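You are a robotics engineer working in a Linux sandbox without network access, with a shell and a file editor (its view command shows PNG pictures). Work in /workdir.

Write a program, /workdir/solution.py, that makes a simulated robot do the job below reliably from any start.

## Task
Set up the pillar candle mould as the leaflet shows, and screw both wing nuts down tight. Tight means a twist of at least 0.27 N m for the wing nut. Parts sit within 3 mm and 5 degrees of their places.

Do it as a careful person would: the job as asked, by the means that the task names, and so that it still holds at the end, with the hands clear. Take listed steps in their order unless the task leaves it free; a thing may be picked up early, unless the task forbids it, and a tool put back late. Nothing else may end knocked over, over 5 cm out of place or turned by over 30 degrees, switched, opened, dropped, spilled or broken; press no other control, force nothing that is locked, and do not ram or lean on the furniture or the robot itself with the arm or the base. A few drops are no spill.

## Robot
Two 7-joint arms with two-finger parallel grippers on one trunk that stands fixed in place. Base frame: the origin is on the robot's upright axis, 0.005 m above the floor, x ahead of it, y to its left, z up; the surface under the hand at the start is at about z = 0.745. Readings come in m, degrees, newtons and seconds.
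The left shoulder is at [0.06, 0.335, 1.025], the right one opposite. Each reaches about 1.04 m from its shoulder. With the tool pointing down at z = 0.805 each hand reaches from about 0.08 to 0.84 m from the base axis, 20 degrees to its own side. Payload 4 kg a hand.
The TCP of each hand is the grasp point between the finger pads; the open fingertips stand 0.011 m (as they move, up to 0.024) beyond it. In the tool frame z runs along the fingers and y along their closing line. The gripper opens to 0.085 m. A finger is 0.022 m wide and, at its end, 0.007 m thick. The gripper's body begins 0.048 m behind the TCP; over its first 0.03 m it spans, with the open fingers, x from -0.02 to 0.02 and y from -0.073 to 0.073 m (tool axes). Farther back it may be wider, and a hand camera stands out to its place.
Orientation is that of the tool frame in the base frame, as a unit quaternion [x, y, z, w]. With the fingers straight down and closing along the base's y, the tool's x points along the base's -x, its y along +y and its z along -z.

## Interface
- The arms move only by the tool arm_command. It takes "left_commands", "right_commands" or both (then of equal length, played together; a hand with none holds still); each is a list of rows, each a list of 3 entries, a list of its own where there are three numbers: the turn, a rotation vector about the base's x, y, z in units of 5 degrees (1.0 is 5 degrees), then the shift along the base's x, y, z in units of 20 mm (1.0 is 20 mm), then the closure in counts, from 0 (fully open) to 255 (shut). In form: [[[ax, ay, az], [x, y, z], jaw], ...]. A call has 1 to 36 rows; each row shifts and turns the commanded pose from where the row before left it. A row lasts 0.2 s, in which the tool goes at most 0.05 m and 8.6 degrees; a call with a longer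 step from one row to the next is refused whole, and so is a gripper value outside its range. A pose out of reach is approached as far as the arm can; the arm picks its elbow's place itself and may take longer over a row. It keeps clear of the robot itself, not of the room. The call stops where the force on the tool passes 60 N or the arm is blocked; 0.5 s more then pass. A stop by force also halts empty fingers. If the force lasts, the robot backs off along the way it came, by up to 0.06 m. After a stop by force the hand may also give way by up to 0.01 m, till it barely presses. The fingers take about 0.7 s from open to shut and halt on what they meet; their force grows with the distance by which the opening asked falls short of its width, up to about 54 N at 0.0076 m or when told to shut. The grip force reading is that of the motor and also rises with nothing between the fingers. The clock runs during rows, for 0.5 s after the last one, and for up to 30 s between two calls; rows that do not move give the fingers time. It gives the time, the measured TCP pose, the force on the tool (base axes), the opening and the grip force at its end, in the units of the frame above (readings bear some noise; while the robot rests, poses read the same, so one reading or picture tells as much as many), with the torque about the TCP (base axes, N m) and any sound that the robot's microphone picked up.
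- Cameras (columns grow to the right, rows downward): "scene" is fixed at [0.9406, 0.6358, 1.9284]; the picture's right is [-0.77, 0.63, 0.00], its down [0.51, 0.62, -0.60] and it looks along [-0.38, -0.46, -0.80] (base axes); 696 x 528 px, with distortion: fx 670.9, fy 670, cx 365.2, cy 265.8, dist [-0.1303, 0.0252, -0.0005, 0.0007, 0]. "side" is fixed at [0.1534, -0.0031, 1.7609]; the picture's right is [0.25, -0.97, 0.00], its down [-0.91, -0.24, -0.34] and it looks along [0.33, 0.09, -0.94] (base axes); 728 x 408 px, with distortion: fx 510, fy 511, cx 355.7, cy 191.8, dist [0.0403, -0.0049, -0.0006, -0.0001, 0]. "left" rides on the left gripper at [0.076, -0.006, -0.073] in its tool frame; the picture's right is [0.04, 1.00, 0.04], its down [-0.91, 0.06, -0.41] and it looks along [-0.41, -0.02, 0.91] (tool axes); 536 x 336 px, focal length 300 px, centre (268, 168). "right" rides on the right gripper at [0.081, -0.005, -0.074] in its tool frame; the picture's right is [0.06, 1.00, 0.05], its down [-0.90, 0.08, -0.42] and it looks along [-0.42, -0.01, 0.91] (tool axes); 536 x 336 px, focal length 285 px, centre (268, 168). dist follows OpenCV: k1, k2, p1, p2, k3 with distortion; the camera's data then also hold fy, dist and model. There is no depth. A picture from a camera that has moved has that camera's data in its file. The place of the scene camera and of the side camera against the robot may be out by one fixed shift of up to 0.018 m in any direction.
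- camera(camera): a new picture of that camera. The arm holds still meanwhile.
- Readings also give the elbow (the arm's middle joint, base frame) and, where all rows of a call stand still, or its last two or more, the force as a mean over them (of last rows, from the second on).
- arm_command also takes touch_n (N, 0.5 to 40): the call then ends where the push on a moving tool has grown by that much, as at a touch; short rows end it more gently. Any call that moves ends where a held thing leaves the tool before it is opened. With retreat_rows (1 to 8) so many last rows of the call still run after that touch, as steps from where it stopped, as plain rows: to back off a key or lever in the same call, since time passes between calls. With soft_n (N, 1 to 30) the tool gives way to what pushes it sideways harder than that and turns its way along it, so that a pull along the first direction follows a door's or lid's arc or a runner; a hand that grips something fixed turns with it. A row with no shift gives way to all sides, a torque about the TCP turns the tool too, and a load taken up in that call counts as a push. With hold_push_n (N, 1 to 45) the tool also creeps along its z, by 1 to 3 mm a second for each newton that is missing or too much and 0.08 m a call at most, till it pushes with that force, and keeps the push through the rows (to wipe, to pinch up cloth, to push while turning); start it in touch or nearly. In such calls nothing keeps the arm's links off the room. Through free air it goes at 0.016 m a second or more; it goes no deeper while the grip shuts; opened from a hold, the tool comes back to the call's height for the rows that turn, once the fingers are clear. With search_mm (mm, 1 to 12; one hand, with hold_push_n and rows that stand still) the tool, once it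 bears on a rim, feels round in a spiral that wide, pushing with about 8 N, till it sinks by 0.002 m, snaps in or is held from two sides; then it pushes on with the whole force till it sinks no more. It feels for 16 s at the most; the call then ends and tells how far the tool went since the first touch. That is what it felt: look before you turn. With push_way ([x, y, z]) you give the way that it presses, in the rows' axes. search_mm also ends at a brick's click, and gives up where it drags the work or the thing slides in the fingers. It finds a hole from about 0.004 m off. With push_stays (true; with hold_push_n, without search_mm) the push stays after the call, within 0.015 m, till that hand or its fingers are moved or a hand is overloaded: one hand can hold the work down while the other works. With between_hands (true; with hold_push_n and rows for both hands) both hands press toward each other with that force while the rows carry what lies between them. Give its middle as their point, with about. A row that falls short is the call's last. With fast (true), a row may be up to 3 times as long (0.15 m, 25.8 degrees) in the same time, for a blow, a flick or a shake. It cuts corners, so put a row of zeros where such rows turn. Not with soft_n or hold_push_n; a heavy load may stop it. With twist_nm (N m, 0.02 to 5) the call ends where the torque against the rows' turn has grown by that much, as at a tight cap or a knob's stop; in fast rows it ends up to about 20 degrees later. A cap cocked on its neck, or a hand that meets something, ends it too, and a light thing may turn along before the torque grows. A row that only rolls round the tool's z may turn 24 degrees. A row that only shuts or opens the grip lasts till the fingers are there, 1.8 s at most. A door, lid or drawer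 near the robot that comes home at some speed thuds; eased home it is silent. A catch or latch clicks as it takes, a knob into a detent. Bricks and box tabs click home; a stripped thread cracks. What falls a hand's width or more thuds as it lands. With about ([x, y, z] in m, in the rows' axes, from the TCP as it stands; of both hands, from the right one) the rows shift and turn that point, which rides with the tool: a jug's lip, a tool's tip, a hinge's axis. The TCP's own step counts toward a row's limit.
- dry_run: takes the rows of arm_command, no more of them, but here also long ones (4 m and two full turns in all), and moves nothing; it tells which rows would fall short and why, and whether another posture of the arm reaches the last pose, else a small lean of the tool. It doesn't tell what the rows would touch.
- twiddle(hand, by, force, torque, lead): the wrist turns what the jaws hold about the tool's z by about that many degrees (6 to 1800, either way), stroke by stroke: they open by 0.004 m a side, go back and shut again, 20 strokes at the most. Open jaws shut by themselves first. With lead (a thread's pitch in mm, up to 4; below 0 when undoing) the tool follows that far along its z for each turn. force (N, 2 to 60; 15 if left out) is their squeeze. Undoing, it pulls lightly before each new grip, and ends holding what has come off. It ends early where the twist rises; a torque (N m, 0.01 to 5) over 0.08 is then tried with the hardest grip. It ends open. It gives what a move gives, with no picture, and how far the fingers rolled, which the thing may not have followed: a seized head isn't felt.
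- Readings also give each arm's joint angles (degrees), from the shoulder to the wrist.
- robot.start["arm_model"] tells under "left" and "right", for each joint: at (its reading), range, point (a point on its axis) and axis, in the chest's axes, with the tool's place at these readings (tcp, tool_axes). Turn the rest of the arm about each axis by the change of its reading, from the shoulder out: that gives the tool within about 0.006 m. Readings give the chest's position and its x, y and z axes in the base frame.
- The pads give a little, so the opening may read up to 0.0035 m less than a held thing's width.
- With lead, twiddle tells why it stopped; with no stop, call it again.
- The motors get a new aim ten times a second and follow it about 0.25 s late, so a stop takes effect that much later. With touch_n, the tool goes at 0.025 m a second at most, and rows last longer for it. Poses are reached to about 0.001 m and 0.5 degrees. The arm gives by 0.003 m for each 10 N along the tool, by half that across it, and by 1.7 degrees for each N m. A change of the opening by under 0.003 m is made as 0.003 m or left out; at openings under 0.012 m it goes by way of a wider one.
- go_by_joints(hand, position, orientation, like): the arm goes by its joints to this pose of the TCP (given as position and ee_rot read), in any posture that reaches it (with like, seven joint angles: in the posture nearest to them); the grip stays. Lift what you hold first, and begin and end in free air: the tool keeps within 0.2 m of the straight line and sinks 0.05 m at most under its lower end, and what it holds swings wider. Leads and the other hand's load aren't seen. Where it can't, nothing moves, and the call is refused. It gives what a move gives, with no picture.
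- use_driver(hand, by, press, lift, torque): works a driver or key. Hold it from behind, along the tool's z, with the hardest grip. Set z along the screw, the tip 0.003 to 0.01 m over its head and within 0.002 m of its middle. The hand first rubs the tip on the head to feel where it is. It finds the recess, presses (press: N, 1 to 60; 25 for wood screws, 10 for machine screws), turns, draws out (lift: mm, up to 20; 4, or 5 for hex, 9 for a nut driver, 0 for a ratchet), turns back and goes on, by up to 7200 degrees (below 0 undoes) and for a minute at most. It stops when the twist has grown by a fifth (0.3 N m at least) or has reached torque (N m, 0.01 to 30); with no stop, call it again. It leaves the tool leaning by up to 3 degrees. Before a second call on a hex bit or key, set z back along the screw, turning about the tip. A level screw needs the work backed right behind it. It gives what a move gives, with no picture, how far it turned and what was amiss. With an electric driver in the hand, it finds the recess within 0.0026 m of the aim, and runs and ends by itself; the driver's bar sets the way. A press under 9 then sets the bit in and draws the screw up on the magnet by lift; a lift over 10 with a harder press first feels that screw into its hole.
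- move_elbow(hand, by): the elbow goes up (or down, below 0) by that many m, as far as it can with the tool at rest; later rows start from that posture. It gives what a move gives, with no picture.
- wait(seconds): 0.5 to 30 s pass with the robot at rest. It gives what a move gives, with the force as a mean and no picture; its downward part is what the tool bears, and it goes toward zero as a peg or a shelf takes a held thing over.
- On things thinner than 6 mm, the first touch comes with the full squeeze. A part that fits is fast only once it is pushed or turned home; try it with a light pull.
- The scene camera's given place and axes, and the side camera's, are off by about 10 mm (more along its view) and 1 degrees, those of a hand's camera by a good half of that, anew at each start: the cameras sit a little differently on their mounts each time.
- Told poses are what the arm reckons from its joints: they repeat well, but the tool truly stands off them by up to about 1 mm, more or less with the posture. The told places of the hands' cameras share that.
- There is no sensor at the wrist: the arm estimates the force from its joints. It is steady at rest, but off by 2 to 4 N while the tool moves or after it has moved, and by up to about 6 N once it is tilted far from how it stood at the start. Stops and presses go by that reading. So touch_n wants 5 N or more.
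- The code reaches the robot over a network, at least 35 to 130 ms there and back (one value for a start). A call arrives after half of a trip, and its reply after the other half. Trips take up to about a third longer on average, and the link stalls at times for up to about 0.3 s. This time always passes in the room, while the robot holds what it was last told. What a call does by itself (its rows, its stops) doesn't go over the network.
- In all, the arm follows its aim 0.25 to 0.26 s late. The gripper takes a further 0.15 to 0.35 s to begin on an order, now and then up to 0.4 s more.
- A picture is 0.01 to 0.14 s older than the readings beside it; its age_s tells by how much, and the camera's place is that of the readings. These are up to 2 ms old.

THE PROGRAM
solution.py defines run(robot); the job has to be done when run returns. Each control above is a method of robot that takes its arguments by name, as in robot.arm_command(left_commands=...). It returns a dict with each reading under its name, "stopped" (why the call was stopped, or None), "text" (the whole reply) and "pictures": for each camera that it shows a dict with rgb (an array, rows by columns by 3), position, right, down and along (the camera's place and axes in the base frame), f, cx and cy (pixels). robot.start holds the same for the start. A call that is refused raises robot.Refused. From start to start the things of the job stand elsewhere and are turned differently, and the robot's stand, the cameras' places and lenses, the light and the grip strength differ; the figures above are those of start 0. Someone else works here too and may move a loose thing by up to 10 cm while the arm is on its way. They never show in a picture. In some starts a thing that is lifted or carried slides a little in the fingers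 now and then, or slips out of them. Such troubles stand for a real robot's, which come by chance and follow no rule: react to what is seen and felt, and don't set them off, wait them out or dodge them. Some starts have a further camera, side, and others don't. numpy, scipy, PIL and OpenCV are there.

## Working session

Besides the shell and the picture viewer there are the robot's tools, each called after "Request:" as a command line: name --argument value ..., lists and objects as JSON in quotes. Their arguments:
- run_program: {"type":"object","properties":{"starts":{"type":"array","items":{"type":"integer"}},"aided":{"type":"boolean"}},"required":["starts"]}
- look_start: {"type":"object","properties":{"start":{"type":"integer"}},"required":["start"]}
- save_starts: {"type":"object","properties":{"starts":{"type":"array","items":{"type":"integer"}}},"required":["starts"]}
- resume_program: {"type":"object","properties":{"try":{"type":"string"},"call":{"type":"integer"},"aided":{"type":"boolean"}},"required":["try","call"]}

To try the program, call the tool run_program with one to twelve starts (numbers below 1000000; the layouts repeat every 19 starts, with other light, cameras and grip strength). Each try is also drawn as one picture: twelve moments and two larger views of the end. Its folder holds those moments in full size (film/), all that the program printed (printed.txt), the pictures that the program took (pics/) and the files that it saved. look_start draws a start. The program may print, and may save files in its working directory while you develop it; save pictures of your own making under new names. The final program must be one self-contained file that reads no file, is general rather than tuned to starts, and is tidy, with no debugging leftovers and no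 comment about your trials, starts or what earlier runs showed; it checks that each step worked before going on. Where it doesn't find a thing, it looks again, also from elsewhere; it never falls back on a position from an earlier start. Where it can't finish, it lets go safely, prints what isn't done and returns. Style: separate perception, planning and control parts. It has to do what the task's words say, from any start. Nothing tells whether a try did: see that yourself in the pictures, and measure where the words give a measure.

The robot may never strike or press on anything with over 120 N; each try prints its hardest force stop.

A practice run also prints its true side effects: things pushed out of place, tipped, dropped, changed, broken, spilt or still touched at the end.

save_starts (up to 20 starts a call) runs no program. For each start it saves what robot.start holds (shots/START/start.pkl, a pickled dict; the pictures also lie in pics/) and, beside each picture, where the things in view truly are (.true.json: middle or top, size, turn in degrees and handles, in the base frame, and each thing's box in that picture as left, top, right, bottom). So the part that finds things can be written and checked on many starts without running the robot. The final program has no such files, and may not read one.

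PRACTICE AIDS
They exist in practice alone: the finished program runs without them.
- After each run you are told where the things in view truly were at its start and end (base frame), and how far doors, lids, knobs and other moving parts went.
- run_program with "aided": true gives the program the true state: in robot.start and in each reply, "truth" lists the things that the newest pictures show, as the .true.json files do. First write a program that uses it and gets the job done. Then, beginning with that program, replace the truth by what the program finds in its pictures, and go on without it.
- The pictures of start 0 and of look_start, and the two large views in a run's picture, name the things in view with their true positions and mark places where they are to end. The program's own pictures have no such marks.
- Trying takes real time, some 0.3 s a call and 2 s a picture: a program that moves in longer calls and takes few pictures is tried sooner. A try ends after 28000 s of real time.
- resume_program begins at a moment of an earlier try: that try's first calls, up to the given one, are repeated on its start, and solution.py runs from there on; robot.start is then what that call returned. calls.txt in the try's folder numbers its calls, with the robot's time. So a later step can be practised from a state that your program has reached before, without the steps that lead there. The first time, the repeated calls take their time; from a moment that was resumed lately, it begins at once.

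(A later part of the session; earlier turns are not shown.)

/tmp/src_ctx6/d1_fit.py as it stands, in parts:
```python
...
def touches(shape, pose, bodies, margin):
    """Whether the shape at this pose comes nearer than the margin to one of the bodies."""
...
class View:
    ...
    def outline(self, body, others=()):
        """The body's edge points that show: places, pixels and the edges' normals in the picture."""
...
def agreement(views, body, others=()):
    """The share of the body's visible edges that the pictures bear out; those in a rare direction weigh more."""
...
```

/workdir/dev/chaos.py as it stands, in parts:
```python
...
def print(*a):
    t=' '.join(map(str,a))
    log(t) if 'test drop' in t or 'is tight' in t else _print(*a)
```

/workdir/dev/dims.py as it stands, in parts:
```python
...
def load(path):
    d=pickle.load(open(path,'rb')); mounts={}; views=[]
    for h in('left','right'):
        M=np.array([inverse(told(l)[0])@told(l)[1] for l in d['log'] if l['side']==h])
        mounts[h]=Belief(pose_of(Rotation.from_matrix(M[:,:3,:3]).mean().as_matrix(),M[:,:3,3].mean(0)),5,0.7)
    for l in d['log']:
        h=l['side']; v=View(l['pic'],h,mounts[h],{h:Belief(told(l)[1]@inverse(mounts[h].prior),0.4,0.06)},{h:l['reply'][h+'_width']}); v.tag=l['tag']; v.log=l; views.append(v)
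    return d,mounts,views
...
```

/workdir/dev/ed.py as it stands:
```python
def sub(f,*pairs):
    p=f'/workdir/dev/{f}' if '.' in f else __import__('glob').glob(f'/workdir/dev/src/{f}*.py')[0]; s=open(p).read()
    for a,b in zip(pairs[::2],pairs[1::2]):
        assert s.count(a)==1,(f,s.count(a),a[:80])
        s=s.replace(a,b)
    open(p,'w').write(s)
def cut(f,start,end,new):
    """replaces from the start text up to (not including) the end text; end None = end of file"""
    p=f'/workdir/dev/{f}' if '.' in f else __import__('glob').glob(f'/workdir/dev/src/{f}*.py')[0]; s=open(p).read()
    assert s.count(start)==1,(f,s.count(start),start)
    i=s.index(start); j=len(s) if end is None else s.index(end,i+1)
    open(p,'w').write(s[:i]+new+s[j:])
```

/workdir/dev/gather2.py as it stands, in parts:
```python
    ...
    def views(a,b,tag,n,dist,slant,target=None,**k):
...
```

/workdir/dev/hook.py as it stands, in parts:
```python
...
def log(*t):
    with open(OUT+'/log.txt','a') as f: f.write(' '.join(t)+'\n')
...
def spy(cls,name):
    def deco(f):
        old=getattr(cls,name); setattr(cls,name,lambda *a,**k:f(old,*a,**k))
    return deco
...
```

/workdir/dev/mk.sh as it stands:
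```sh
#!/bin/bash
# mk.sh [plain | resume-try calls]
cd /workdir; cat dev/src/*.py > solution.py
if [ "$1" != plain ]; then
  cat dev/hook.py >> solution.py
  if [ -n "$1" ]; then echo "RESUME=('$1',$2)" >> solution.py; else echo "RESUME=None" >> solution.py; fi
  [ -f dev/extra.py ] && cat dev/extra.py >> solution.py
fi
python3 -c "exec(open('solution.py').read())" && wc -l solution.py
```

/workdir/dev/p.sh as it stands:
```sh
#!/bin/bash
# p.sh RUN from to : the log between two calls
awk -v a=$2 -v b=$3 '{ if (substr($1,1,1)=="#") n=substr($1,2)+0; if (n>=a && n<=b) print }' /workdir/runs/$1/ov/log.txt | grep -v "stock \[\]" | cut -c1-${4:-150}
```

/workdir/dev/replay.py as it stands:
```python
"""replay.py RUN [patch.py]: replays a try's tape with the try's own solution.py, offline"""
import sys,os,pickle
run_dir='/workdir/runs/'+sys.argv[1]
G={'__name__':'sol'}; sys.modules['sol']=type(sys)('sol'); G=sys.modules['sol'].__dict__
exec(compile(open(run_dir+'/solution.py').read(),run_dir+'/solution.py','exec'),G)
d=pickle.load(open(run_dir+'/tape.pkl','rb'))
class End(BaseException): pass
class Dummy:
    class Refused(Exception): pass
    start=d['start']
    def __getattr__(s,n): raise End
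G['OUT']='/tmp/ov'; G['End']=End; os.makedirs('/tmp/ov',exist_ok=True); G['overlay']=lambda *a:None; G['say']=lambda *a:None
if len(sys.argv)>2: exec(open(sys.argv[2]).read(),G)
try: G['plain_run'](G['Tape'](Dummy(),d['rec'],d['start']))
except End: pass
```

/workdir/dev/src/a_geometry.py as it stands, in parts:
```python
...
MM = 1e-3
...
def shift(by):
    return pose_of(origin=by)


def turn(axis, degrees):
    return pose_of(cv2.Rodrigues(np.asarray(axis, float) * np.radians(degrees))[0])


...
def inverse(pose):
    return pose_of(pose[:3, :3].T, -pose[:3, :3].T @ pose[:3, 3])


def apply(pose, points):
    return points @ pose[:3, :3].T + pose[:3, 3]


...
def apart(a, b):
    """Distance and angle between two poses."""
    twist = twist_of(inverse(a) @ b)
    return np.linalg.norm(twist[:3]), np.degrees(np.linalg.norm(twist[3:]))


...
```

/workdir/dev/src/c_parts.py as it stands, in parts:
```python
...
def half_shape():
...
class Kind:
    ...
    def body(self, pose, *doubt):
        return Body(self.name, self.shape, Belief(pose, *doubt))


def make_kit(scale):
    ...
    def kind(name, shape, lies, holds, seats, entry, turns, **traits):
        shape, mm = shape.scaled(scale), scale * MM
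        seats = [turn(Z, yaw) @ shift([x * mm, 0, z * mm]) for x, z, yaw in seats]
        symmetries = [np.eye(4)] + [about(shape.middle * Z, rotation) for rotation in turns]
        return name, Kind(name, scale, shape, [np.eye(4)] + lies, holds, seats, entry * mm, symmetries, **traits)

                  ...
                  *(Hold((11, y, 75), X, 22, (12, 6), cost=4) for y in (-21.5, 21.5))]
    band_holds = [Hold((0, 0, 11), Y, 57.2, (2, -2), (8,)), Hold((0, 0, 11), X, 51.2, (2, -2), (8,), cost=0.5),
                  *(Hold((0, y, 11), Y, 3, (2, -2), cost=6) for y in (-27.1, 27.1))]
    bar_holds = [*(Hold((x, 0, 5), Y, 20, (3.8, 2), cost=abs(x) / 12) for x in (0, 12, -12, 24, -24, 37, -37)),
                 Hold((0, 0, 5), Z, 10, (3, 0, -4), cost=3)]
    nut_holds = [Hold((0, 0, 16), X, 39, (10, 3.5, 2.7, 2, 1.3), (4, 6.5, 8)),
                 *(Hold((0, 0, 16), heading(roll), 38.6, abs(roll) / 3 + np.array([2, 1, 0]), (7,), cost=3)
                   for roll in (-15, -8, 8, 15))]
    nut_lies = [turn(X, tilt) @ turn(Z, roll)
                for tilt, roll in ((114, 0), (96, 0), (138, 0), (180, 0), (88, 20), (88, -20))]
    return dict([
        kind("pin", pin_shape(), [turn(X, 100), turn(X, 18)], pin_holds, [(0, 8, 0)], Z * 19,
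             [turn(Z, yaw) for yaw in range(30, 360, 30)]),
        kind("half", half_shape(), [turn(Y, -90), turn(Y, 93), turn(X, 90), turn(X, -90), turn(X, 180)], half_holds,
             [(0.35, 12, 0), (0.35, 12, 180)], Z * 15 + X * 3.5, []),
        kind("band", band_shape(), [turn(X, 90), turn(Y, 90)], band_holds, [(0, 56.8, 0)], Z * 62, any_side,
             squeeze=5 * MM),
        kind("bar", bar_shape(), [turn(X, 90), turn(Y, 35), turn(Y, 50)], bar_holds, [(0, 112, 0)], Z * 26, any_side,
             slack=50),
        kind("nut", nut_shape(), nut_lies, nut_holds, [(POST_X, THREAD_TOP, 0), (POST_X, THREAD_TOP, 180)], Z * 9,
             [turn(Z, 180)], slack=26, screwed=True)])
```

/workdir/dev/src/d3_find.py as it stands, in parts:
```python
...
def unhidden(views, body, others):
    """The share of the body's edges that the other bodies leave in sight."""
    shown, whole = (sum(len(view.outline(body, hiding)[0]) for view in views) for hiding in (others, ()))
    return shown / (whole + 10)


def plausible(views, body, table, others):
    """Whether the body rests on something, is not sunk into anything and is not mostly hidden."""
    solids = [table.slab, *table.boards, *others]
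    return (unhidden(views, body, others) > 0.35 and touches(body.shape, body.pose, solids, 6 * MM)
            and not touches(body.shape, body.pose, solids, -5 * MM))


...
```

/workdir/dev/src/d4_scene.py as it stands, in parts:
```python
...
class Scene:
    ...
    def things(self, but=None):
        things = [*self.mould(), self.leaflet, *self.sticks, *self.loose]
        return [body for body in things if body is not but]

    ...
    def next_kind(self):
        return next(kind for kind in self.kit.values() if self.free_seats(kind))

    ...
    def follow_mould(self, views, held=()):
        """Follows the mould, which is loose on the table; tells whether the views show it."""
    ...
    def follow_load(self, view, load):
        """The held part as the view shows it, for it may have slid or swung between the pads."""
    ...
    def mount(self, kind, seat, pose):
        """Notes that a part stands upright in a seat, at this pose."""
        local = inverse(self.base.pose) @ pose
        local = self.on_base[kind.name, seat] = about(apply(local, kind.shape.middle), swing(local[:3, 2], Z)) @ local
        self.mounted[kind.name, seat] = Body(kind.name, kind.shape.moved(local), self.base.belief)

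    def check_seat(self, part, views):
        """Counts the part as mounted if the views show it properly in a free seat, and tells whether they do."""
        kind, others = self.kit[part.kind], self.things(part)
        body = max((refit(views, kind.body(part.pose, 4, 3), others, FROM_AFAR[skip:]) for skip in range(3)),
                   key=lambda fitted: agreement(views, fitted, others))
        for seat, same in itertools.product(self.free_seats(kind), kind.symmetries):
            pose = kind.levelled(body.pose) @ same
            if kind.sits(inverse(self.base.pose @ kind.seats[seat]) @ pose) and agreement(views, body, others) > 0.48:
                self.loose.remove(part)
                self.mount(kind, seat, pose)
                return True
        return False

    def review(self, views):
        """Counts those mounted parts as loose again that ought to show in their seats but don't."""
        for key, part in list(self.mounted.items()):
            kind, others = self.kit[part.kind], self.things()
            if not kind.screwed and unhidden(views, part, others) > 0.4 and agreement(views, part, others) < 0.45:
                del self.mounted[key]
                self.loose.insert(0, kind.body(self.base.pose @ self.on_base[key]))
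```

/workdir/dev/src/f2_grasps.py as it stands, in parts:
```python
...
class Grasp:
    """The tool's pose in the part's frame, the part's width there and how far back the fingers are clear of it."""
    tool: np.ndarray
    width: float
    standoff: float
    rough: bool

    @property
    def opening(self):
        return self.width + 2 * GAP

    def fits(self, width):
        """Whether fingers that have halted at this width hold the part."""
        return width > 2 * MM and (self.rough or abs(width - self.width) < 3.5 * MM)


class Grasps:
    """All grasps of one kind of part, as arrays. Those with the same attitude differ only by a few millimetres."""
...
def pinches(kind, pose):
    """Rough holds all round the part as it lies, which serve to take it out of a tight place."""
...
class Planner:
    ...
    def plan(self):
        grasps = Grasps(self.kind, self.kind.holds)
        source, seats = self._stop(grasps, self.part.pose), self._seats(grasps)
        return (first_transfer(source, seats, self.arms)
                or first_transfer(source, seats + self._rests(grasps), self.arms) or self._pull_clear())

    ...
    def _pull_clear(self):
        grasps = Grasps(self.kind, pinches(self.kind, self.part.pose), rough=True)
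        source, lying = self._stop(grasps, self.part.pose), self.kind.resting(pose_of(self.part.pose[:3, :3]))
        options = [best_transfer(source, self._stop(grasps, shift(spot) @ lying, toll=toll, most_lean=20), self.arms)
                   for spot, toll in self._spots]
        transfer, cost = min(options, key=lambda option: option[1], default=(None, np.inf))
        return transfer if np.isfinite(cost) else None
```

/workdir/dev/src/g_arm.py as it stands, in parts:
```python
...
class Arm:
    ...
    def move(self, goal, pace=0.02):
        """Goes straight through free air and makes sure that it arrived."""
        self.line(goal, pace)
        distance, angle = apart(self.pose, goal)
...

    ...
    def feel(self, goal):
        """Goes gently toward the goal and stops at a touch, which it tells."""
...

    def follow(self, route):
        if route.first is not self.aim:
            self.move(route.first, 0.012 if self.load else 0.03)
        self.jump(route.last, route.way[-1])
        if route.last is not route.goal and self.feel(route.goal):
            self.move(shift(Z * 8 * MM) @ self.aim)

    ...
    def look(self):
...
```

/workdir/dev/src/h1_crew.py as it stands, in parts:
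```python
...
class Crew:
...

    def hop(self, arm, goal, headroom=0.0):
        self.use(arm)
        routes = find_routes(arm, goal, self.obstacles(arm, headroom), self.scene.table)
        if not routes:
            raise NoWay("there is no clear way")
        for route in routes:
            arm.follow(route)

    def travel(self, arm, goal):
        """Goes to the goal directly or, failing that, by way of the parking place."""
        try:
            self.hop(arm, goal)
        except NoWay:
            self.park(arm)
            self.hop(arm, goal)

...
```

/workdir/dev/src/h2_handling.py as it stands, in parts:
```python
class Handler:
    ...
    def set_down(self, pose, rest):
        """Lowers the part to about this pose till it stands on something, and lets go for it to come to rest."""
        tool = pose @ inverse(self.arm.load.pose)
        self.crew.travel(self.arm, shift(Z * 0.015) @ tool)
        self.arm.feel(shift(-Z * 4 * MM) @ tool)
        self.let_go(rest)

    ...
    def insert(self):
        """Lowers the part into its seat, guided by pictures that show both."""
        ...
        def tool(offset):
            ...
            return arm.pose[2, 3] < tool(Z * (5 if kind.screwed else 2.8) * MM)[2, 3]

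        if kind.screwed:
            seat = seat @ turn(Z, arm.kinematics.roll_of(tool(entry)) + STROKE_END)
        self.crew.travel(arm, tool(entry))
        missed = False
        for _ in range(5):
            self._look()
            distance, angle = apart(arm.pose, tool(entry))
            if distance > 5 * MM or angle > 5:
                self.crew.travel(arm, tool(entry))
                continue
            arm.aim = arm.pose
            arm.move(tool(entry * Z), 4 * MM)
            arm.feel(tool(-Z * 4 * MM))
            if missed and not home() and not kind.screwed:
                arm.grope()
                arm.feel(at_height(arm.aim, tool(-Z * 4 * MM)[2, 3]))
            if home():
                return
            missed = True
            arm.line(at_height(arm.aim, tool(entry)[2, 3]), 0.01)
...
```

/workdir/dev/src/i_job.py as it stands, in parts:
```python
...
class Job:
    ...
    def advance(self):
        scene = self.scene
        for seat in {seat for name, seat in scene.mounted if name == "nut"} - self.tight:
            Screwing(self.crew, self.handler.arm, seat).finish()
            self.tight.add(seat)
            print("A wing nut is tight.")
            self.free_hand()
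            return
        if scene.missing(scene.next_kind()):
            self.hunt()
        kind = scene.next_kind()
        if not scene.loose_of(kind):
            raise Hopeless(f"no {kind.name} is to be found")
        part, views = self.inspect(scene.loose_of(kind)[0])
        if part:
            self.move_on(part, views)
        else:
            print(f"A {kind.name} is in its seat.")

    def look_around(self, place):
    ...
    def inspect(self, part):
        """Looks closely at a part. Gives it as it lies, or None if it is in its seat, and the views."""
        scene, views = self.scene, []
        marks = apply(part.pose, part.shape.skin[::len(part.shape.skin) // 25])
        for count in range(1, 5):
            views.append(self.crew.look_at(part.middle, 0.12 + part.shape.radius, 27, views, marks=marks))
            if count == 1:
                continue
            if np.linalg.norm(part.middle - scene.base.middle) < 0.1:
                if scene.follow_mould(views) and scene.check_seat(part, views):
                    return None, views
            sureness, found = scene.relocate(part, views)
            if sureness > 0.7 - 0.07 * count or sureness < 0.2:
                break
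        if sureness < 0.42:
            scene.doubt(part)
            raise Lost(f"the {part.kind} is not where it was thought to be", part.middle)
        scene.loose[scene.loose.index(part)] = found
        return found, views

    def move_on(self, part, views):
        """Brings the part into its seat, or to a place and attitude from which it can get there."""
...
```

```bash
cd /workdir; python3 - <<'EOF'
import glob,re,collections
import numpy as np
n=0
for f in sorted(glob.glob('runs/02[2-9]_*/ov/log.txt')+glob.glob('runs/03*_*/ov/log.txt')):
    for l in open(f):
        m=re.match(r'#(\d+) \d+s load (\w+) ([\d.]+) \[(.*?)\] \[(.*?)\](.*)',l)
        if m:
            n+=1; v=np.array(m[4].split(),float); a=np.array(m[5].split(),float)
            if np.linalg.norm(v)>3 or np.linalg.norm(a)>6: print(f.split('/')[1],l.strip())
print(n)
EOF
dev/p.sh 031_start95 0 700 | grep -v stroke | cut -c1-200 | tail -32; dev/p.sh 031_start95 0 700 | grep stroke | cut -c1-250
```

```text
023_start21 #109 192s load half 0.86 [0.2 0. 3.4] [0. 0.1 -0.] err [0.2 0.2 0.8] t0/0
023_start23 #130 216s load half 0.75 [-0.2 0. 4.3] [0. -0.7 0.1] err [0.7 0.1 0.5] t1/1
023_start26 #71 135s load pin 0.87 [1.3 0. 28.7] [0. 1.7 -0.] err [-0.6 0.2 4.9] t2/0
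025_start21 #104 185s load half 0.84 [0.2 -0. 4.7] [0. 0.3 -0.1] err [0. 0.3 0.4] t0/0
025_start25 #72 140s load pin 0.83 [-1.8 0.1 14.8] [-0.1 3.2 0.] err [-1.5 0.8 3.8] t3/0
025_start25 #89 172s load pin 0.74 [-1.4 0.9 2.5] [0.3 -6.5 0.] err [0.1 -1.1 3.6] t7/7
025_start29 #178 310s load band 0.80 [-0.1 -0. 5.3] [-0.1 -0.6 -0.] err [0.2 0.8 0.5] t1/0
025_start33 #172 284s load band 0.81 [-0.3 0. 6.7] [-0. -0.4 -0.] err [-1.1 0.5 0.1] t1/1
025_start35 #209 370s load bar 0.74 [0.5 0.5 4.1] [0.2 0.9 -0.2] err [-0.3 -1. -4.] t1/12
026_start39 #189 308s load half 0.80 [0.7 -0. 6.4] [0. 0.7 -0.] err [-1. 0.1 0.6] t1/0
026_start39 #229 376s load band 0.74 [-0.4 -0. 5.9] [0. -0.1 0.] err [-0.3 0.1 -0.1] t0/0
027_start65 #213 360s load half 0.70 [0.2 0. 3.] [0. 0.2 -0.1] err [-0.3 -0.3 0.4] t0/0
027_start69 #202 313s load pin 0.89 [3.8 0. -19.9] [0. 0.1 0.] err [0. -1.1 1.7] t0/0
027_start75 #115 199s load pin 0.80 [-0.8 0.4 0.9] [0.2 -6.7 0.1] err [0.8 -0. 2.5] t6/5
027_start75 #278 444s load half 0.82 [-0.1 0. 3.8] [0. -0.1 -0.] err [0.5 -0.6 0.6] t0/1
029_start65 #237 399s load half 0.77 [0.5 -0. 8.4] [0. 0.4 -0.] err [0.2 -0.6 0.2] t0/0
029_start65 #279 468s load half 0.80 [-0.2 0. 3.4] [0.1 -0.7 0.] err [-0.6 -0.1 0.4] t1/0
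029_start67 #266 446s load half 0.74 [0.7 0. 3.6] [0. 0. 0.1] err [-0.4 0.5 0.7] t0/0
029_start67 #334 545s load band 0.81 [0.2 -0. 4.9] [-0. -0.3 -0.1] err [-0.9 0.1 0.1] t0/0
029_start69 #212 320s load half 0.67 [-0.3 -0. 4.7] [0. -0.2 -0.] err [0.7 -0.7 1.8] t0/0
029_start71 #199 300s load half 0.83 [-0.1 -0. 3.5] [-0. 1.6 0.] err [0. 0.4 0.2] t2/2
029_start71 #338 520s load half 0.77 [0.8 0. 5.3] [-0. 1.6 0.] err [0.4 -0.1 0.5] t2/1
030_start76 #186 314s load band 0.85 [-0.1 0. 6.1] [0. 0. 0.1] err [0.1 -0.5 -0.1] t0/0
030_start77 #198 308s load half 0.65 [-2.3 0.2 18.6] [0.1 -2.6 -0.6] err [-0.7 -3.8 0.5] t3/4
030_start78 #116 215s load half 0.88 [0.6 0. 3.6] [-0. 0.1 -0.1] err [0.6 0.4 0.3] t0/0
030_start85 #139 228s load half 0.73 [-0.1 0. 5.4] [-0.1 -0.6 0.2] err [0.6 0.4 1.] t1/1
031_start93 #118 203s load half 0.74 [-0.7 -0.1 6.2] [0.1 -0.5 0.1] err [-0.2 -0.4 0.6] t1/1
031_start93 #165 263s load half 0.69 [-0.7 -0.2 21.8] [0. -0.1 -0.3] err [-1.2 -0.4 0.2] t2/2
031_start94 #107 204s load half 0.90 [0.1 -0. 5.8] [0. 0.1 0.] err [0. -0.4 0.9] t0/0
031_start94 #182 320s load band 0.76 [0.1 -0. 6.7] [0.1 0.1 0.] err [-0.2 0.6 -0.8] t0/1
031_start97 #130 211s load half 0.85 [0.9 0. 5.] [-0.1 0.2 -0.2] err [-0.4 -0. 0.2] t0/0
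603
#279 464s pick w37.1 [-0.1 -1.1 -0.5]
#285 476s feel True [-0. 0.5 3.9] f [-0.6 0.1 0.3]
#297 492s relocate nut 0.71 2 moved [1.7 -3. 0.1] err [0.7 -1. 0.1] t0/0
#297 492s plan right w37.3 lean 0>0 seat 0 to [531.8 -12.3 868.6] t0 0s
#303 502s confirm True 0.78 [-0. 0.2 0.1] err [0.7 -0.8 0.2] t0/0
#306 507s pick w37.1 [0.3 0.5 -0.3]
#311 525s load nut 0.73 [-0.1 -0.1 -0.1] [0. 0.3 -0.1] err [0.7 -0.7 0.1] t0/0
#311 525s mould True 0.84 [-0.2 -0. -0.3] -0.1 err [0.7 -1.6 -0.8]
#313 528s feel True [-0.6 0.2 3.8] f [-0.4 -0.2 0.5]
A wing nut is tight.
#444 719s relocate nut 0.72 2 moved [-0.4 -0.9 1.3] err [0.8 -1.7 0.8] t123/123
#444 719s plan right w37.3 lean 12>2 seat None to [569.7 -272.8 766.9] t114 5s
#450 732s confirm True 0.78 [-0.1 0.1 -0.3] err [0.7 -1.6 0.5] t123/123
#455 738s pick w37.1 [1.5 -0.5 1.7]
#459 745s feel True [0.1 -0.4 4.6] f [-1.4 0.3 2.5]
#469 756s relocate nut 0.78 2 moved [-0.8 -1.4 0.7] err [0.2 -1.4 0.3] t98/97
#469 756s plan right w37.3 lean 16>57 seat None to [572. -267.7 760.1] t26 4s
#475 767s confirm True 0.81 [-0.3 0.1 -0.1] err [-0.1 -1.3 0.2] t98/97
#480 773s pick w37.1 [0.7 -0.1 -0.1]
#487 795s feel True [0.4 -0.3 4.5] f [-1.6 2.3 1.8]
#499 814s relocate nut 0.73 2 moved [-3.4 0.4 0.3] err [0.6 -1.6 0.3] t0/0
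#499 814s plan right w37.3 lean 0>0 seat 1 to [563.2 -129.6 868.3] t0 0s
#505 823s confirm True 0.80 [0.1 0.1 -0.1] err [0.7 -1.5 0.1] t0/0
#508 828s pick w37.1 [-0.2 0.1 -0.1]
#513 840s load nut 0.82 [0.1 -0.1 0.] [0.1 -0.1 -0.4] err [1. -1.1 0.1] t0/0
#513 840s mould True 0.37 [-3.7 10.3 -0.1] -8.0 err [1.9 -6.1 -0.9]
#518 844s load nut 0.80 [0. 0. -0.] [0. 0.1 0.1] err [0.7 -1.2 0.4] t0/0
#518 844s mould True 0.67 [4.8 0.1 0.1] -0.1 err [1. -1.4 -0.8]
#520 847s feel True [-0.2 0.2 3.6] f [-1.3 0.8 -0.3]
A wing nut is tight.
The mould is set up and both wing nuts are tight.
#640 1020s cpu 89.153895644
#322 543s stroke 0>90 w3.2>3.2 sunk 0.3 nut 0.75 [-1. -0.7 -0.2] gap 6.0 err [-0.4 -1.7 -0.2] mould True 0.86 [-0.3 1.3 -0.3] 0.1 | 6/-.04 6/-.03
#331 555s stroke -90>90 w3.2>3.5 sunk 0.2 nut 0.79 [0.3 -0. 0.] gap 5.4 err [1. -1.7 -0.4] mould True 0.84 [0.2 -0.6 0.3] 0.3 | 7/.01 5/.00
#340 567s stroke -89>90 w3.2>3.5 sunk 0.3 nut 0.79 [-0.1 -0.1 0.] gap 4.9 err [0.9 -1.8 0.] mould True 0.83 [-0.1 0.1 -0.] 0.0 | 6/.08 6/.14
#349 579s stroke -90>90 w3.2>3.2 sunk 0.4 nut 0.76 [0.4 0.5 0.1] gap 4.4 err [0.3 -1.3 0.5] mould True 0.83 [0.3 -0.2 -0.] -0.3 | 7/.01 8/.02
#358 592s stroke -90>90 w3.2>3.2 sunk 0.2 nut 0.79 [-0. -0. -0.2] gap 3.7 err [1.2 -1.3 -0.3] mould True 0.83 [0. -0. -0.1] 0.1 | 6/-.01 8/.03
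#367 604s stroke -90>90 w3.5>3.2 sunk 0.4 nut 0.78 [0.2 0. 0.1] gap 3.1 err [1.5 -1.3 0.2] mould True 0.84 [-0. -0.2 0.1] 0.0 | 6/.07 8/-.01
#376 616s stroke -90>90 w3.2>3.2 sunk 0.4 nut 0.78 [-0.6 -0.1 -0.] gap 2.5 err [0.9 -1.4 -0.4] mould True 0.84 [0.1 0.5 0.] 0.0 | 7/.07 7/.04
#387 633s stroke -90>90 w3.2>3.2 sunk 0.6 nut 0.81 [0.2 -0.1 0.1] gap 1.9 err [1. -1.5 0.1] mould True 0.84 [-0.2 -0.1 0.1] -0.0 | 19/-.03 28/-.03 32/
#398 651s stroke -90>90 w3.2>3.5 sunk 0.5 nut 0.79 [-3.2 -1.4 -0.1] gap 1.4 err [0.8 -0.9 0.4] mould True 0.83 [-0.5 2.1 -0.1] 1.4 | 21/-.03 28/.01 32
#409 669s stroke -90>90 w3.2>3.5 sunk 0.5 nut 0.79 [-1. -1.2 -0.] gap 0.8 err [0.8 -1.1 -0.2] mould True 0.83 [-0.8 0.6 -0.] 0.7 | 22/.05 29/.05 34/.0
#430 693s stroke -90>-36 w3.2>3.5 sunk 0.4 nut 0.79 [-1. -1.9 0.] gap 0.1 err [0.8 -1. 0.2] mould True 0.84 [-1.5 0.9 0.1] 0.7 | 20/.01 30/.00 32/.00 
#529 862s stroke -1>90 w3.2>3.2 sunk 0.3 nut 0.81 [-0.4 -0.4 0.5] gap 5.6 err [0.2 -0.7 0.4] mould True 0.87 [-0.2 0.3 0.6] -0.0 | 8/-.01 7/.00
#538 874s stroke -90>89 w3.2>3.5 sunk 0.6 nut 0.82 [0.2 -0.3 -0.1] gap 5.5 err [0.4 -1. -0.] mould True 0.80 [-0.2 -0.1 -0.2] 0.1 | 8/-.02 8/.04
#547 886s stroke -91>89 w3.2>3.2 sunk 0.4 nut 0.81 [0.1 0.1 -0.1] gap 5.1 err [0.6 -0.9 0.2] mould True 0.79 [0.1 -0.1 -0.3] 0.0 | 7/.04 8/.04
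#556 898s stroke -91>89 w3.2>3.2 sunk 0.6 nut 0.81 [-0.3 -0.3 -0.] gap 4.6 err [0.2 -1.3 0.6] mould True 0.79 [-0.3 0.3 -0.1] -0.0 | 6/.06 7/.05
#565 910s stroke -91>89 w3.2>3.5 sunk 0.4 nut 0.80 [-1.1 0. 0.] gap 4.0 err [0.2 -1.2 0.] mould True 0.78 [0.2 0.5 -0.] -0.5 | 7/.04 7/.18
#574 921s stroke -91>89 w3.2>3.2 sunk 0.4 nut 0.82 [0.1 -0.3 0.1] gap 3.4 err [0.3 -1.5 0.5] mould True 0.79 [-0.3 0. 0.1] 0.1 | 7/-.05 8/-.02
#583 934s stroke -91>89 w3.2>3.2 sunk 0.6 nut 0.82 [-0. 0.1 0.] gap 2.9 err [0.3 -1.4 -0.1] mould True 0.77 [0.1 -0.1 -0.] -0.1 | 7/-.03 8/.03
#594 951s stroke -91>88 w3.2>3.2 sunk 0.7 nut 0.79 [-0.2 -0.2 -0.2] gap 2.3 err [0.1 -1.6 0.1] mould True 0.80 [-0.2 0.3 -0.2] 0.1 | 22/-.07 31/-.03 3
#605 970s stroke -92>88 w3.2>3.2 sunk 0.6 nut 0.81 [-2. -2.6 0.1] gap 1.6 err [0.1 -1.2 -0.4] mould True 0.74 [-2.1 1.5 0.2] -0.8 | 22/-.03 31/-.03 35
#616 987s stroke -92>88 w3.5>3.2 sunk 0.7 nut 0.80 [-0.5 -0.9 -0.] gap 1.1 err [0.7 -1.1 -0.] mould True 0.74 [-0.9 0.4 -0.1] -0.3 | 21/.07 31/.08 34/
#633 1008s stroke -92>-30 w3.2>3.5 sunk 0.7 nut 0.81 [-0.3 -0.2 0.1] gap 0.5 err [0.4 -1.3 0.5] mould True 0.73 [-0.2 0.1 0.] -0.2 | 20/.13 30/.13 34/
```

```bash
cd /workdir; cat > /tmp/p_rev.py <<'EOF'
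@spy(Scene,'check_seat')
def _(old,s,part,views):
    r=old(s,part,views)
    if r:
        for m in s.mounted.values():
            o=s.things(); builtins.print('REV',sys.argv[1],NOW['n'],part.kind,len(s.mounted),m.kind,f'{unhidden(views,m,o):.2f}',sum(len(v.outline(m,o)[0]) for v in views),f'{agreement(views,m,o):.2f}',flush=True)
        if part.kind=='bar': raise End
    return r
EOF
export OMP_NUM_THREADS=1 OPENBLAS_NUM_THREADS=1
(ls runs | grep -E '^03[01]_' | xargs -P2 -I{} sh -c 'python3 dev/replay.py {} /tmp/p_rev.py 2>&1 | grep ^REV > /tmp/rev_{}.txt') ; cat /tmp/rev_*.txt | wc -l
```

```text
Still running in the background as job /tmp/bash_jobs.1000/22c87a86601e (pid 9878).
```

```bash
cd /workdir; dev/p.sh 031_start95 430 430; dev/p.sh 031_start95 633 633; dev/p.sh 031_start97 0 700 | grep stroke | awk 'length>260'
```

```text
#430 693s stroke -90>-36 w3.2>3.5 sunk 0.4 nut 0.79 [-1. -1.9 0.] gap 0.1 err [0.8 -1. 0.2] mould True 0.84 [-1.5 0.9 0.1] 0.7 | 20/.01 30/.00 32/.00 
A wing nut is tight.
#633 1008s stroke -92>-30 w3.2>3.5 sunk 0.7 nut 0.81 [-0.3 -0.2 0.1] gap 0.5 err [0.4 -1.3 0.5] mould True 0.73 [-0.2 0.1 0.] -0.2 | 20/.13 30/.13 34/
A wing nut is tight.
The mould is set up and both wing nuts are tight.
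```

```bash
cd /workdir; for r in 031_start95 031_start97 031_start92; do grep -B1 "wing nut is tight" runs/$r/ov/log.txt | grep stroke | sed 's/nut.*|/|/'; done
```

```text
#430 693s stroke -90>-36 w3.2>3.5 sunk 0.4 | 20/.01 30/.00 32/.00 -0/-.12S 21/.01 27/.10 33/-.01 31/.33 36/.31 32/.45 30/.53 34/.28 31/.52 32/.65
#633 1008s stroke -92>-30 w3.2>3.5 sunk 0.7 | 20/.13 30/.13 34/.12 0/-.02S 24/-.05 29/-.05 36/-.20 31/.53 33/.58 34/.69
#460 718s stroke -94>-13 w3.6>3.6 sunk 0.4 | 23/-.21 31/-.21 34/-.21 3/-.23S 24/-.10 33/-.13 34/.08 34/.05 36/.31 38/.29 34/.34 35/.28 35/.46 38/.58
#679 1070s stroke -90>-15 w3.6>3.6 sunk 0.6 | 18/-.14 28/-.14 32/-.15 3/-.15S 22/-.28 29/.01 36/-.03 33/.20 34/.34 34/.20 32/.38 35/.45 35/.43
#506 832s stroke -91>73 w3.6>3.6 sunk 1.8 | 22/.09 28/.07 33/.09 -2/.18S 22/.19 28/.16 32/.16 31/.49 32/.60 31/.67 30/.77
#724 1161s stroke -96>77 w3.6>4.0 sunk 2.2 | 14/.18 24/.15 28/.12 29/.12 1/-.03S 16/-.04 28/.07 30/.05 33/.05 33/.65 33/.89 32/.84
```

```bash
cd /workdir; cat /tmp/bash_jobs.1000/22c87a86601e/rc; ls /tmp/rev_*.txt | wc -l; cat /tmp/rev_*.txt | wc -l; ps aux | grep replay | head
```

```text
24
347
agent     9884  0.0  0.0   3660  2416 ?        S    04:06   0:00 xargs -P2 -I{} sh -c python3 dev/replay.py {} /tmp/p_rev.py 2>&1 | grep ^REV > /tmp/rev_{}.txt
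agent     9900  0.0  0.1   5260  4200 ?        S    04:07   0:00 sh -c python3 dev/replay.py 030_start81 /tmp/p_rev.py 2>&1 | grep ^REV > /tmp/rev_030_start81.txt
agent    10167  0.0  0.0   4320  2652 ?        S    04:29   0:00 grep replaycat: /tmp/bash_jobs.1000/22c87a86601e/rc: No such file or directory
```

```bash
cd /workdir; kill -- -$(cat /tmp/bash_jobs.1000/22c87a86601e/pid) 2>/dev/null; python3 - <<'EOF'
import glob,collections,numpy as np
D=collections.defaultdict(list)
for f in glob.glob('/tmp/rev_*.txt'):
    for l in open(f):
        _,run,n,k,c,m,u,cnt,a=l.split(); D[int(c),k,m].append((float(a),float(u),int(cnt),run[-2:]))
for k,v in sorted(D.items()):
    v.sort(); A=np.array([x[:3] for x in v]); print(k,len(v),'unhid',np.percentile(A[:,1],[0,50,100]),'cnt',np.percentile(A[:,2],[0,50,100]),v[:4])
EOF
```

```text
(1, 'pin', 'pin') 23 unhid [0.61 0.62 0.63] cnt [228. 234. 354.] [(0.71, 0.62, 232, '86'), (0.75, 0.61, 232, '89'), (0.79, 0.62, 236, '79'), (0.8, 0.61, 232, '95')]
(2, 'half', 'half') 24 unhid [0.82 0.86 0.92] cnt [368. 411. 456.] [(0.73, 0.83, 397, '88'), (0.74, 0.84, 418, '95'), (0.74, 0.85, 428, '86'), (0.75, 0.82, 394, '85')]
(2, 'half', 'pin') 24 unhid [0.2   0.405 0.61 ] cnt [ 76. 150. 218.] [(0.01, 0.21, 81, '93'), (0.59, 0.2, 76, '86'), (0.62, 0.41, 158, '92'), (0.72, 0.42, 162, '89')]
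(3, 'half', 'half') 46 unhid [0.3   0.595 0.89 ] cnt [138. 250. 372.] [(0.65, 0.59, 222, '89'), (0.68, 0.3, 138, '93'), (0.68, 0.61, 241, '82'), (0.68, 0.67, 274, '86')]
(3, 'half', 'pin') 23 unhid [0.21 0.24 0.33] cnt [ 79.  92. 112.] [(0.0, 0.23, 88, '93'), (0.51, 0.22, 84, '92'), (0.59, 0.28, 84, '95'), (0.61, 0.27, 100, '86')]
(4, 'band', 'band') 23 unhid [0.32 0.42 0.53] cnt [140. 197. 251.] [(0.64, 0.44, 211, '94'), (0.71, 0.46, 219, '90'), (0.72, 0.44, 213, '87'), (0.79, 0.42, 193, '83')]
(4, 'band', 'half') 46 unhid [0.29 0.46 0.69] cnt [141. 219. 310.] [(0.34, 0.41, 208, '90'), (0.58, 0.42, 215, '94'), (0.58, 0.46, 218, '86'), (0.58, 0.64, 298, '98')]
(4, 'band', 'pin') 23 unhid [0.21 0.25 0.38] cnt [ 80.  94. 121.] [(0.02, 0.22, 85, '93'), (0.45, 0.22, 84, '94'), (0.52, 0.27, 100, '88'), (0.59, 0.25, 94, '91')]
(5, 'bar', 'band') 23 unhid [0.12 0.26 0.38] cnt [ 52. 117. 181.] [(0.63, 0.27, 126, '90'), (0.65, 0.22, 97, '79'), (0.69, 0.26, 115, '91'), (0.7, 0.28, 128, '87')]
(5, 'bar', 'bar') 23 unhid [0.92 0.93 0.96] cnt [289. 359. 411.] [(0.62, 0.93, 330, '86'), (0.64, 0.93, 400, '85'), (0.65, 0.92, 361, '90'), (0.66, 0.93, 336, '89')]
(5, 'bar', 'half') 46 unhid [0.28 0.35 0.48] cnt [118. 145. 169.] [(0.54, 0.37, 162, '90'), (0.61, 0.37, 162, '95'), (0.62, 0.37, 169, '82'), (0.66, 0.35, 153, '89')]
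(5, 'bar', 'pin') 23 unhid [0.01 0.02 0.04] cnt [ 4.  8. 12.] [(0.17, 0.04, 12, '93'), (0.18, 0.01, 4, '86'), (0.25, 0.03, 8, '96'), (0.26, 0.01, 4, '98')]
```

```bash
cd /workdir/dev; rm -rf /tmp/src_031; cp -r src /tmp/src_031; cat > /tmp/e.py <<'EOF'
from ed import *
sub('c_','''        kind("half", half_shape(), [turn(Y, -90), turn(Y, 93), turn(X, 90), turn(X, -90), turn(X, 180)], half_holds,
             [(0.35, 12, 0), (0.35, 12, 180)], Z * 15 + X * 3.5, []),''',
'''        kind("half", half_shape(), half_lies, half_holds, [(0.35, 12, 0), (0.35, 12, 180)], Z * 15 + X * 3.5, []),''',
'''    nut_lies = [turn(X, tilt)''','''    half_lies = [turn(Y, -90), turn(Y, 93), turn(X, 90), turn(X, -90), turn(X, 180), turn(Y, 24)]
    nut_lies = [turn(X, tilt)''')
sub('d3','''    """Whether the body rests on something, is not sunk into anything and is not mostly hidden."""
    solids = [table.slab, *table.boards, *others]
    return (unhidden(views, body, others) > 0.35 and touches(body.shape, body.pose, solids, 6 * MM)
            and not touches(body.shape, body.pose, solids, -5 * MM))''',
'''    """Whether the body rests on something and is neither mostly hidden, sunk into anything nor a known part."""
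    solids = [table.slab, *table.boards, *others]
    return (unhidden(views, body, others) > 0.35 and touches(body.shape, body.pose, solids, 6 * MM)
            and not touches(body.shape, body.pose, solids, -5 * MM)
            and all(np.linalg.norm(body.middle - other.middle) > 6 * MM for other in others if other.kind == body.kind))''')
sub('d4','''                self.mount(kind, seat, pose)
                return True
''','''                self.mount(kind, seat, pose)
                self.review(views)
                return True
''')
cut('d4','''    def review(self, views):''',None,'''    def review(self, views):
        """Until a nut holds them, counts mounted parts as loose again if they ought to show in their seats but don't."""
        if not any(self.kit[name].screwed for name, _ in self.mounted):
            for part in list(self.mounted.values()):
                shown = unhidden(views, part, self.things())
                if shown > 0.12 and agreement(views, part, self.things()) < min(0.45, 0.8 * shown):
                    self.loosen(part)

    def loosen(self, part):
        """The part as a loose one, which it counts as from now on."""
        for key in [key for key, body in self.mounted.items() if body is part]:
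            del self.mounted[key]
            part = self.kit[part.kind].body(self.base.pose @ self.on_base[key])
            self.loose.insert(0, part)
        return part

    def premature(self):
        """The parts that are on the mould before their turn, in the order of the leaflet."""
        names = list(self.kit)
        return [part for name in names[names.index(self.next_kind().name) + 1:] for part in self.things()
                if part.kind == name and np.linalg.norm((part.middle - self.base.middle)[:2]) < 0.04]


''')
sub('f2','''        grasps = Grasps(self.kind, self.kind.holds)
        source, seats''','''        grasps = Grasps(self.kind, self.kind.holds)
        if self.kind is not self.scene.next_kind():
            return self._set_aside(grasps) or self._pull_clear()
        source, seats''',
'''        grasps = Grasps(self.kind, pinches(self.kind, self.part.pose), rough=True)
        source, lying''','''        return self._set_aside(Grasps(self.kind, pinches(self.kind, self.part.pose), rough=True))

    def _set_aside(self, grasps):
        source, lying''')
sub('i_','''        if part:
            self.move_on(part, views)
        else:
            print(f"A {kind.name} is in its seat.")
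''','''        if not part:
            print(f"A {kind.name} is in its seat.")
        elif scene.premature():
            self.move_on(*self.inspect(scene.loosen(scene.premature()[-1])))
        else:
            self.move_on(part, views)
''','''if scene.follow_mould(views) and scene.check_seat(part, views):''','''if scene.follow_mould(views) and part.kind == scene.next_kind().name and scene.check_seat(part, views):''',
'''Gives it as it lies, or None if it is in its seat, and the views.''','''Gives it as it lies, or None if it is due and in its seat, and the views.''')
EOF
PYTHONPATH=. python3 /tmp/e.py; cd ..; dev/mk.sh 031_start93 173; grep -n "" runs/031_start93/calls.txt | sed -n '170,176p' | cut -c1-150
```

```text
2437 solution.py
170:170 273.1 s arm_command
171:171 273.1 s camera
172:172 275.0 s arm_command
173:173 276.6 s arm_command
174:174 278.1 s arm_command
175:175 279.2 s arm_command
176:176 280.6 s go_by_joints
```

Request:
resume_program --try "031_start93" --call 173 --aided true

```text
start 93: the program ran to its end; ended at 1092 s after 522 calls; force stops 0; side effects: none; picture: runs/032_start93/film.png
truly, at the start (base frame, m): mould base middle [0.627, -0.06, 0.82], turned 40.0 degrees; wick pin middle [0.749, 0.293, 0.824], turned -15.0 degrees; mould half middle [0.679, 0.142, 0.815], turned -69.0 degrees; mould half middle [0.584, 0.319, 0.815], turned -23.0 degrees; clamp band middle [0.465, -0.402, 0.776], turned 173.0 degrees; top bar middle [0.64, -0.357, 0.778], turned -103.0 degrees; wing nut middle [0.421, -0.309, 0.765], turned 83.0 degrees; wing nut middle [0.675, -0.398, 0.772], turned -129.0 degrees; mould clamp board middle [0.565, -0.34, 0.764], turned -103.0 degrees; mould half board middle [0.618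, 0.22, 0.759], turned -103.0 degrees
truly, at the end (base frame, m): mould base middle [0.627, -0.06, 0.82], turned 40.0 degrees; wick pin middle [0.627, -0.06, 0.821], turned -65.0 degrees; mould half middle [0.616, -0.069, 0.816], turned -140.0 degrees; mould half middle [0.638, -0.05, 0.816], turned 40.0 degrees; clamp band middle [0.627, -0.059, 0.822], turned -140.0 degrees; top bar middle [0.627, -0.06, 0.872], turned -140.0 degrees; wing nut middle [0.579, -0.1, 0.888], turned -33.0 degrees; wing nut middle [0.674, -0.019, 0.888], turned -99.0 degrees
#172 Setback: the part left the fingers.
#494 A wing nut is tight.
#691 A wing nut is tight.
#695 The mould is set up and both wing nuts are tight.
```

```bash
cd /workdir; dev/p.sh 032_start93 172 300 | cut -c1-200; cd dev; cat > /tmp/e.py <<'EOF'
from ed import *
sub('g_','''    def follow(self, route):
        if route.first is not self.aim:
            self.move(route.first, 0.012 if self.load else 0.03)
        self.jump''','''    def climb(self, route):
        if route.first is not self.aim:
            self.move(route.first, 0.012 if self.load else 0.03)

    def follow(self, route):
        """Goes from the route's first pose to its goal, or as near to it as it gets without a touch."""
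        self.jump''')
sub('h1','''    def hop(self, arm, goal, headroom=0.0):
''','''    def hop(self, arm, goal, headroom=0.0):
        """Goes to the goal. A load is looked at before the last leg, which is planned anew if it has slid down."""
''','''        for route in routes:
            arm.follow(route)
''','''        for route in routes:
            arm.climb(route)
            if arm.load and route is routes[-1]:
                seen = self.scene.follow_load(arm.look(), arm.load)
                if arm.bottom_of(seen) < arm.bottom_of(arm.load) - 4 * MM:
                    goal, arm.load = goal @ shift(arm.load.middle - seen.middle), seen
                    self.hop(arm, goal, headroom)
                    return
            arm.follow(route)
''')
sub('g_','''    @property
    def roll(self):''','''    def bottom_of(self, load):
        return apply(self.pose @ load.pose, load.shape.skin)[:, 2].min()

    @property
    def roll(self):''')
sub('h2','''        tool = pose @ inverse(self.arm.load.pose)
        self.crew.travel(self.arm, shift(Z * 0.015) @ tool)
        self.arm.feel(shift(-Z * 4 * MM) @ tool)
''','''        self.crew.travel(self.arm, shift(Z * 0.015) @ pose @ inverse(self.arm.load.pose))
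        self.arm.feel(shift(-Z * 0.025) @ self.arm.aim)
''','''            distance, angle = apart(arm.pose, tool(entry))
            if distance > 5 * MM or angle > 5:
''','''            off = (arm.pose - tool(entry))[:3, 3]
            if np.linalg.norm(off * [1, 1, 0.4]) > 5 * MM or apart(arm.pose, tool(entry))[1] > 5:
''','''            arm.move(tool(entry * Z), 4 * MM)''','''            arm.move(tool(Z * (entry[2] + max(off[2], 0))), 4 * MM)''')
EOF
PYTHONPATH=. python3 /tmp/e.py; grep -n "class Body" -A32 src/*.py | cut -d- -f3- ; cat chaos.py
```

```text
#172 275s !! stopped:stopped in row 5 (left hand): the held thing left the tool; the commanded pose is now the measured one
Setback: the part left the fingers.
#181 311s stock ['half [618.4 -78.8] t0']
#190 332s seat False half 0.20 [0.2 0.7 0.1] err [-12.4 -9.6 -1.7] t1/23 mould True 0.62 [0.2 -0.2 0.1] 0.1 err [-1. -0.6 -0.7] pin 0.70
#190 332s relocate half 0.82 2 moved [11.7 9.5 1.5] err [-0.6 -1.1 -0.1] t23/23
#190 332s plan right w50.2 lean 8>15 seat 0 to [626.2 -60.4 766.1] t0 1s
#197 355s confirm True 0.68 [0.5 0.5 -0.4] err [-0.1 -0.7 -0.5] t23/23
#200 359s pick w49.9 [-0.9 -0.7 0.9]
#205 372s load half 0.77 [0.6 -0. -0.3] [0.2 0.4 -0.2] err [0.4 -0.6 -0.2] t0/0
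#205 372s mould True 0.70 [0.5 -0.2 -0.2] 0.2 err [-0.5 -0.5 -0.9]
#207 374s feel True [-0.1 0.5 4.9] f [-2.1 -0.3 -1.2]
#219 387s seat True half 0.88 [-0.4 0.4 0.4] err [0.3 -0.7 0.9] t0/0 mould True 0.83 [0.6 0.1 0.4] -0.2 err [-0.1 -0. -0.5] pin 0.76
A half is in its seat.
#225 393s seat False half 0.80 [2.7 9.4 8.6] err [0. -0.4 0.7] t0/0 mould True 0.84 [-0. -0.2 -0.3] 0.0 err [-0. -0.2 -0.7] pin 0.65 half 0.82
#225 393s relocate half 0.83 2 moved [1.7 0.4 0.1] err [0. -0.4 0.7] t0/0
#225 393s plan right w50.2 lean 0>0 seat 1 to [626.7 -60.4 766.1] t0 0s
#231 399s confirm True 0.66 [-0.2 -0.1 -0.1] err [-0.2 -0.5 0.6] t0/0
#234 404s pick w49.9 [-0.6 0.4 0.5]
#239 415s load half 0.75 [0.4 -0. -0.1] [0. -0.3 0.] err [0.7 -0.6 0.6] t0/0
#239 415s mould True 0.71 [0.1 -0. 0.3] 0.1 err [0.1 -0.1 -0.5]
#241 417s feel True [-0.3 0.1 4.7] f [-1.3 0.4 0.2]
#251 428s seat True half 0.82 [0.2 0.5 0.3] err [0.2 -1. 0.4] t0/0 mould True 0.80 [-0.1 0. -0.3] 0.0 err [-0. -0.2 -0.8] pin 0.81 half 0.69
A half is in its seat.
#257 435s relocate band 0.70 2 moved [0.6 -0.5 -0.7] err [-0.3 -0.2 -0.1] t0/0
#257 435s plan right w57.4 lean 0>0 seat 0 to [627. -60.2 811.] t0 1s
#261 442s confirm True 0.88 [-0.3 0. -0.2] err [-0.6 -0.1 -0.3] t0/0
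#264 446s pick w56.9 [-0.7 -0. -0.5]
#271 458s load band 0.72 [-0.3 -0. -0.1] [0.1 -0.1 0.2] err [0.2 -0.9 -0.3] t0/0
#271 458s mould True 0.70 [0.2 -0. 0.3] 0.0 err [0.1 -0.1 -0.5]
#273 462s feel False [0. 0.6 3.6] f [-2.2 -0.8 5.2]
#286 475s seat True band 0.84 [0.2 -0.1 0.7] err [0.6 -0.8 0.8] t0/0 mould True 0.80 [0.4 0. -0.2] -0.3 err [0.4 0.2 -0.7] pin 0.54 half 0.78 half 0.7
A band is in its seat.
#294 486s relocate bar 0.82 2 moved [0.6 0.7 2.7] err [0.5 -0.7 0.3] t12/0
#294 486s plan right w20.1 lean 12>0 seat 0 to [627.4 -59.8 866.5] t0 0s
#298 494s confirm True 0.68 [-0. 0.3 -0.] err [0.5 -0.4 0.3] t12/0
src/d1_fit.py:29:class Body:
    """A thing at rest in the base frame or, while it is held, in the tool frame."""
    kind: str
    shape: Shape
    belief: Belief
    held: bool = False

    @property
    def pose(self):
        return self.belief.pose

    @property
    def middle(self):
        return apply(self.pose, self.shape.middle)

    def at(self, pose, *doubt, held=False):
        return Body(self.kind, self.shape, Belief(pose, *doubt), held)


def touches(shape, pose, bodies, margin):
    """Whether the shape at this pose comes nearer than the margin to one of the bodies."""
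    for body in bodies:
        local = inverse(body.pose) @ pose
        middle = apply(local, shape.middle)
        if np.linalg.norm(middle - np.clip(middle, *body.shape.bounds)) > shape.radius + margin:
            continue
        if (body.shape.distance(apply(local, shape.skin), margin) < margin
                or shape.distance(apply(inverse(local), body.shape.skin), margin) < margin):
            return True
    return False


def camera_pose(picture):
DROPPED={}; RNG=[]; LEFT=[9]
@spy(Handler,'pick')
def _(old,s,views):
    old(s,views); k=s.kind.name
    if not RNG: RNG.append(np.random.default_rng(int(s.arm.robot.start['pictures']['left']['rgb'].sum())))
    LEFT[0]=RNG[0].uniform(.03,.33) if DROPPED.get(k,0)<(2 if k in('half','nut') else 1) else 9
@spy(Arm,'follow')
def _(old,s,route):
    if s.load:
        P=np.array([s.aim[:3,3]]+[s.kinematics.forward(q)[:3,3] for q in route.way]); S=np.linalg.norm(np.diff(P,axis=0),axis=1).cumsum()
        if S[-1]>LEFT[0]:
            k=s.load.kind; DROPPED[k]=DROPPED.get(k,0)+1
            if S[0]>LEFT[0]: s.move(between(s.aim,route.first,LEFT[0]/S[0]),0.012)
            else:
                if route.first is not s.aim: s.move(route.first,0.012)
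                q=route.way[(S>LEFT[0]).argmax()]; s.jump(s.kinematics.forward(q),q)
            say('CHAOS',k,apply(s.pose@s.load.pose,s.load.shape.skin).min(0)/MM)
            s.load=None; s.set_opening(s.width+0.008); s.pause(3)
            raise Lost('test drop '+k,s.pose[:3,3])
        LEFT[0]-=S[-1]
        if route.last is not route.goal: LEFT[0]=9
    old(s,route)
Screwing.finish=lambda s:None
_print=print
def print(*a):
    t=' '.join(map(str,a))
    log(t) if 'test drop' in t or 'is tight' in t else _print(*a)
```

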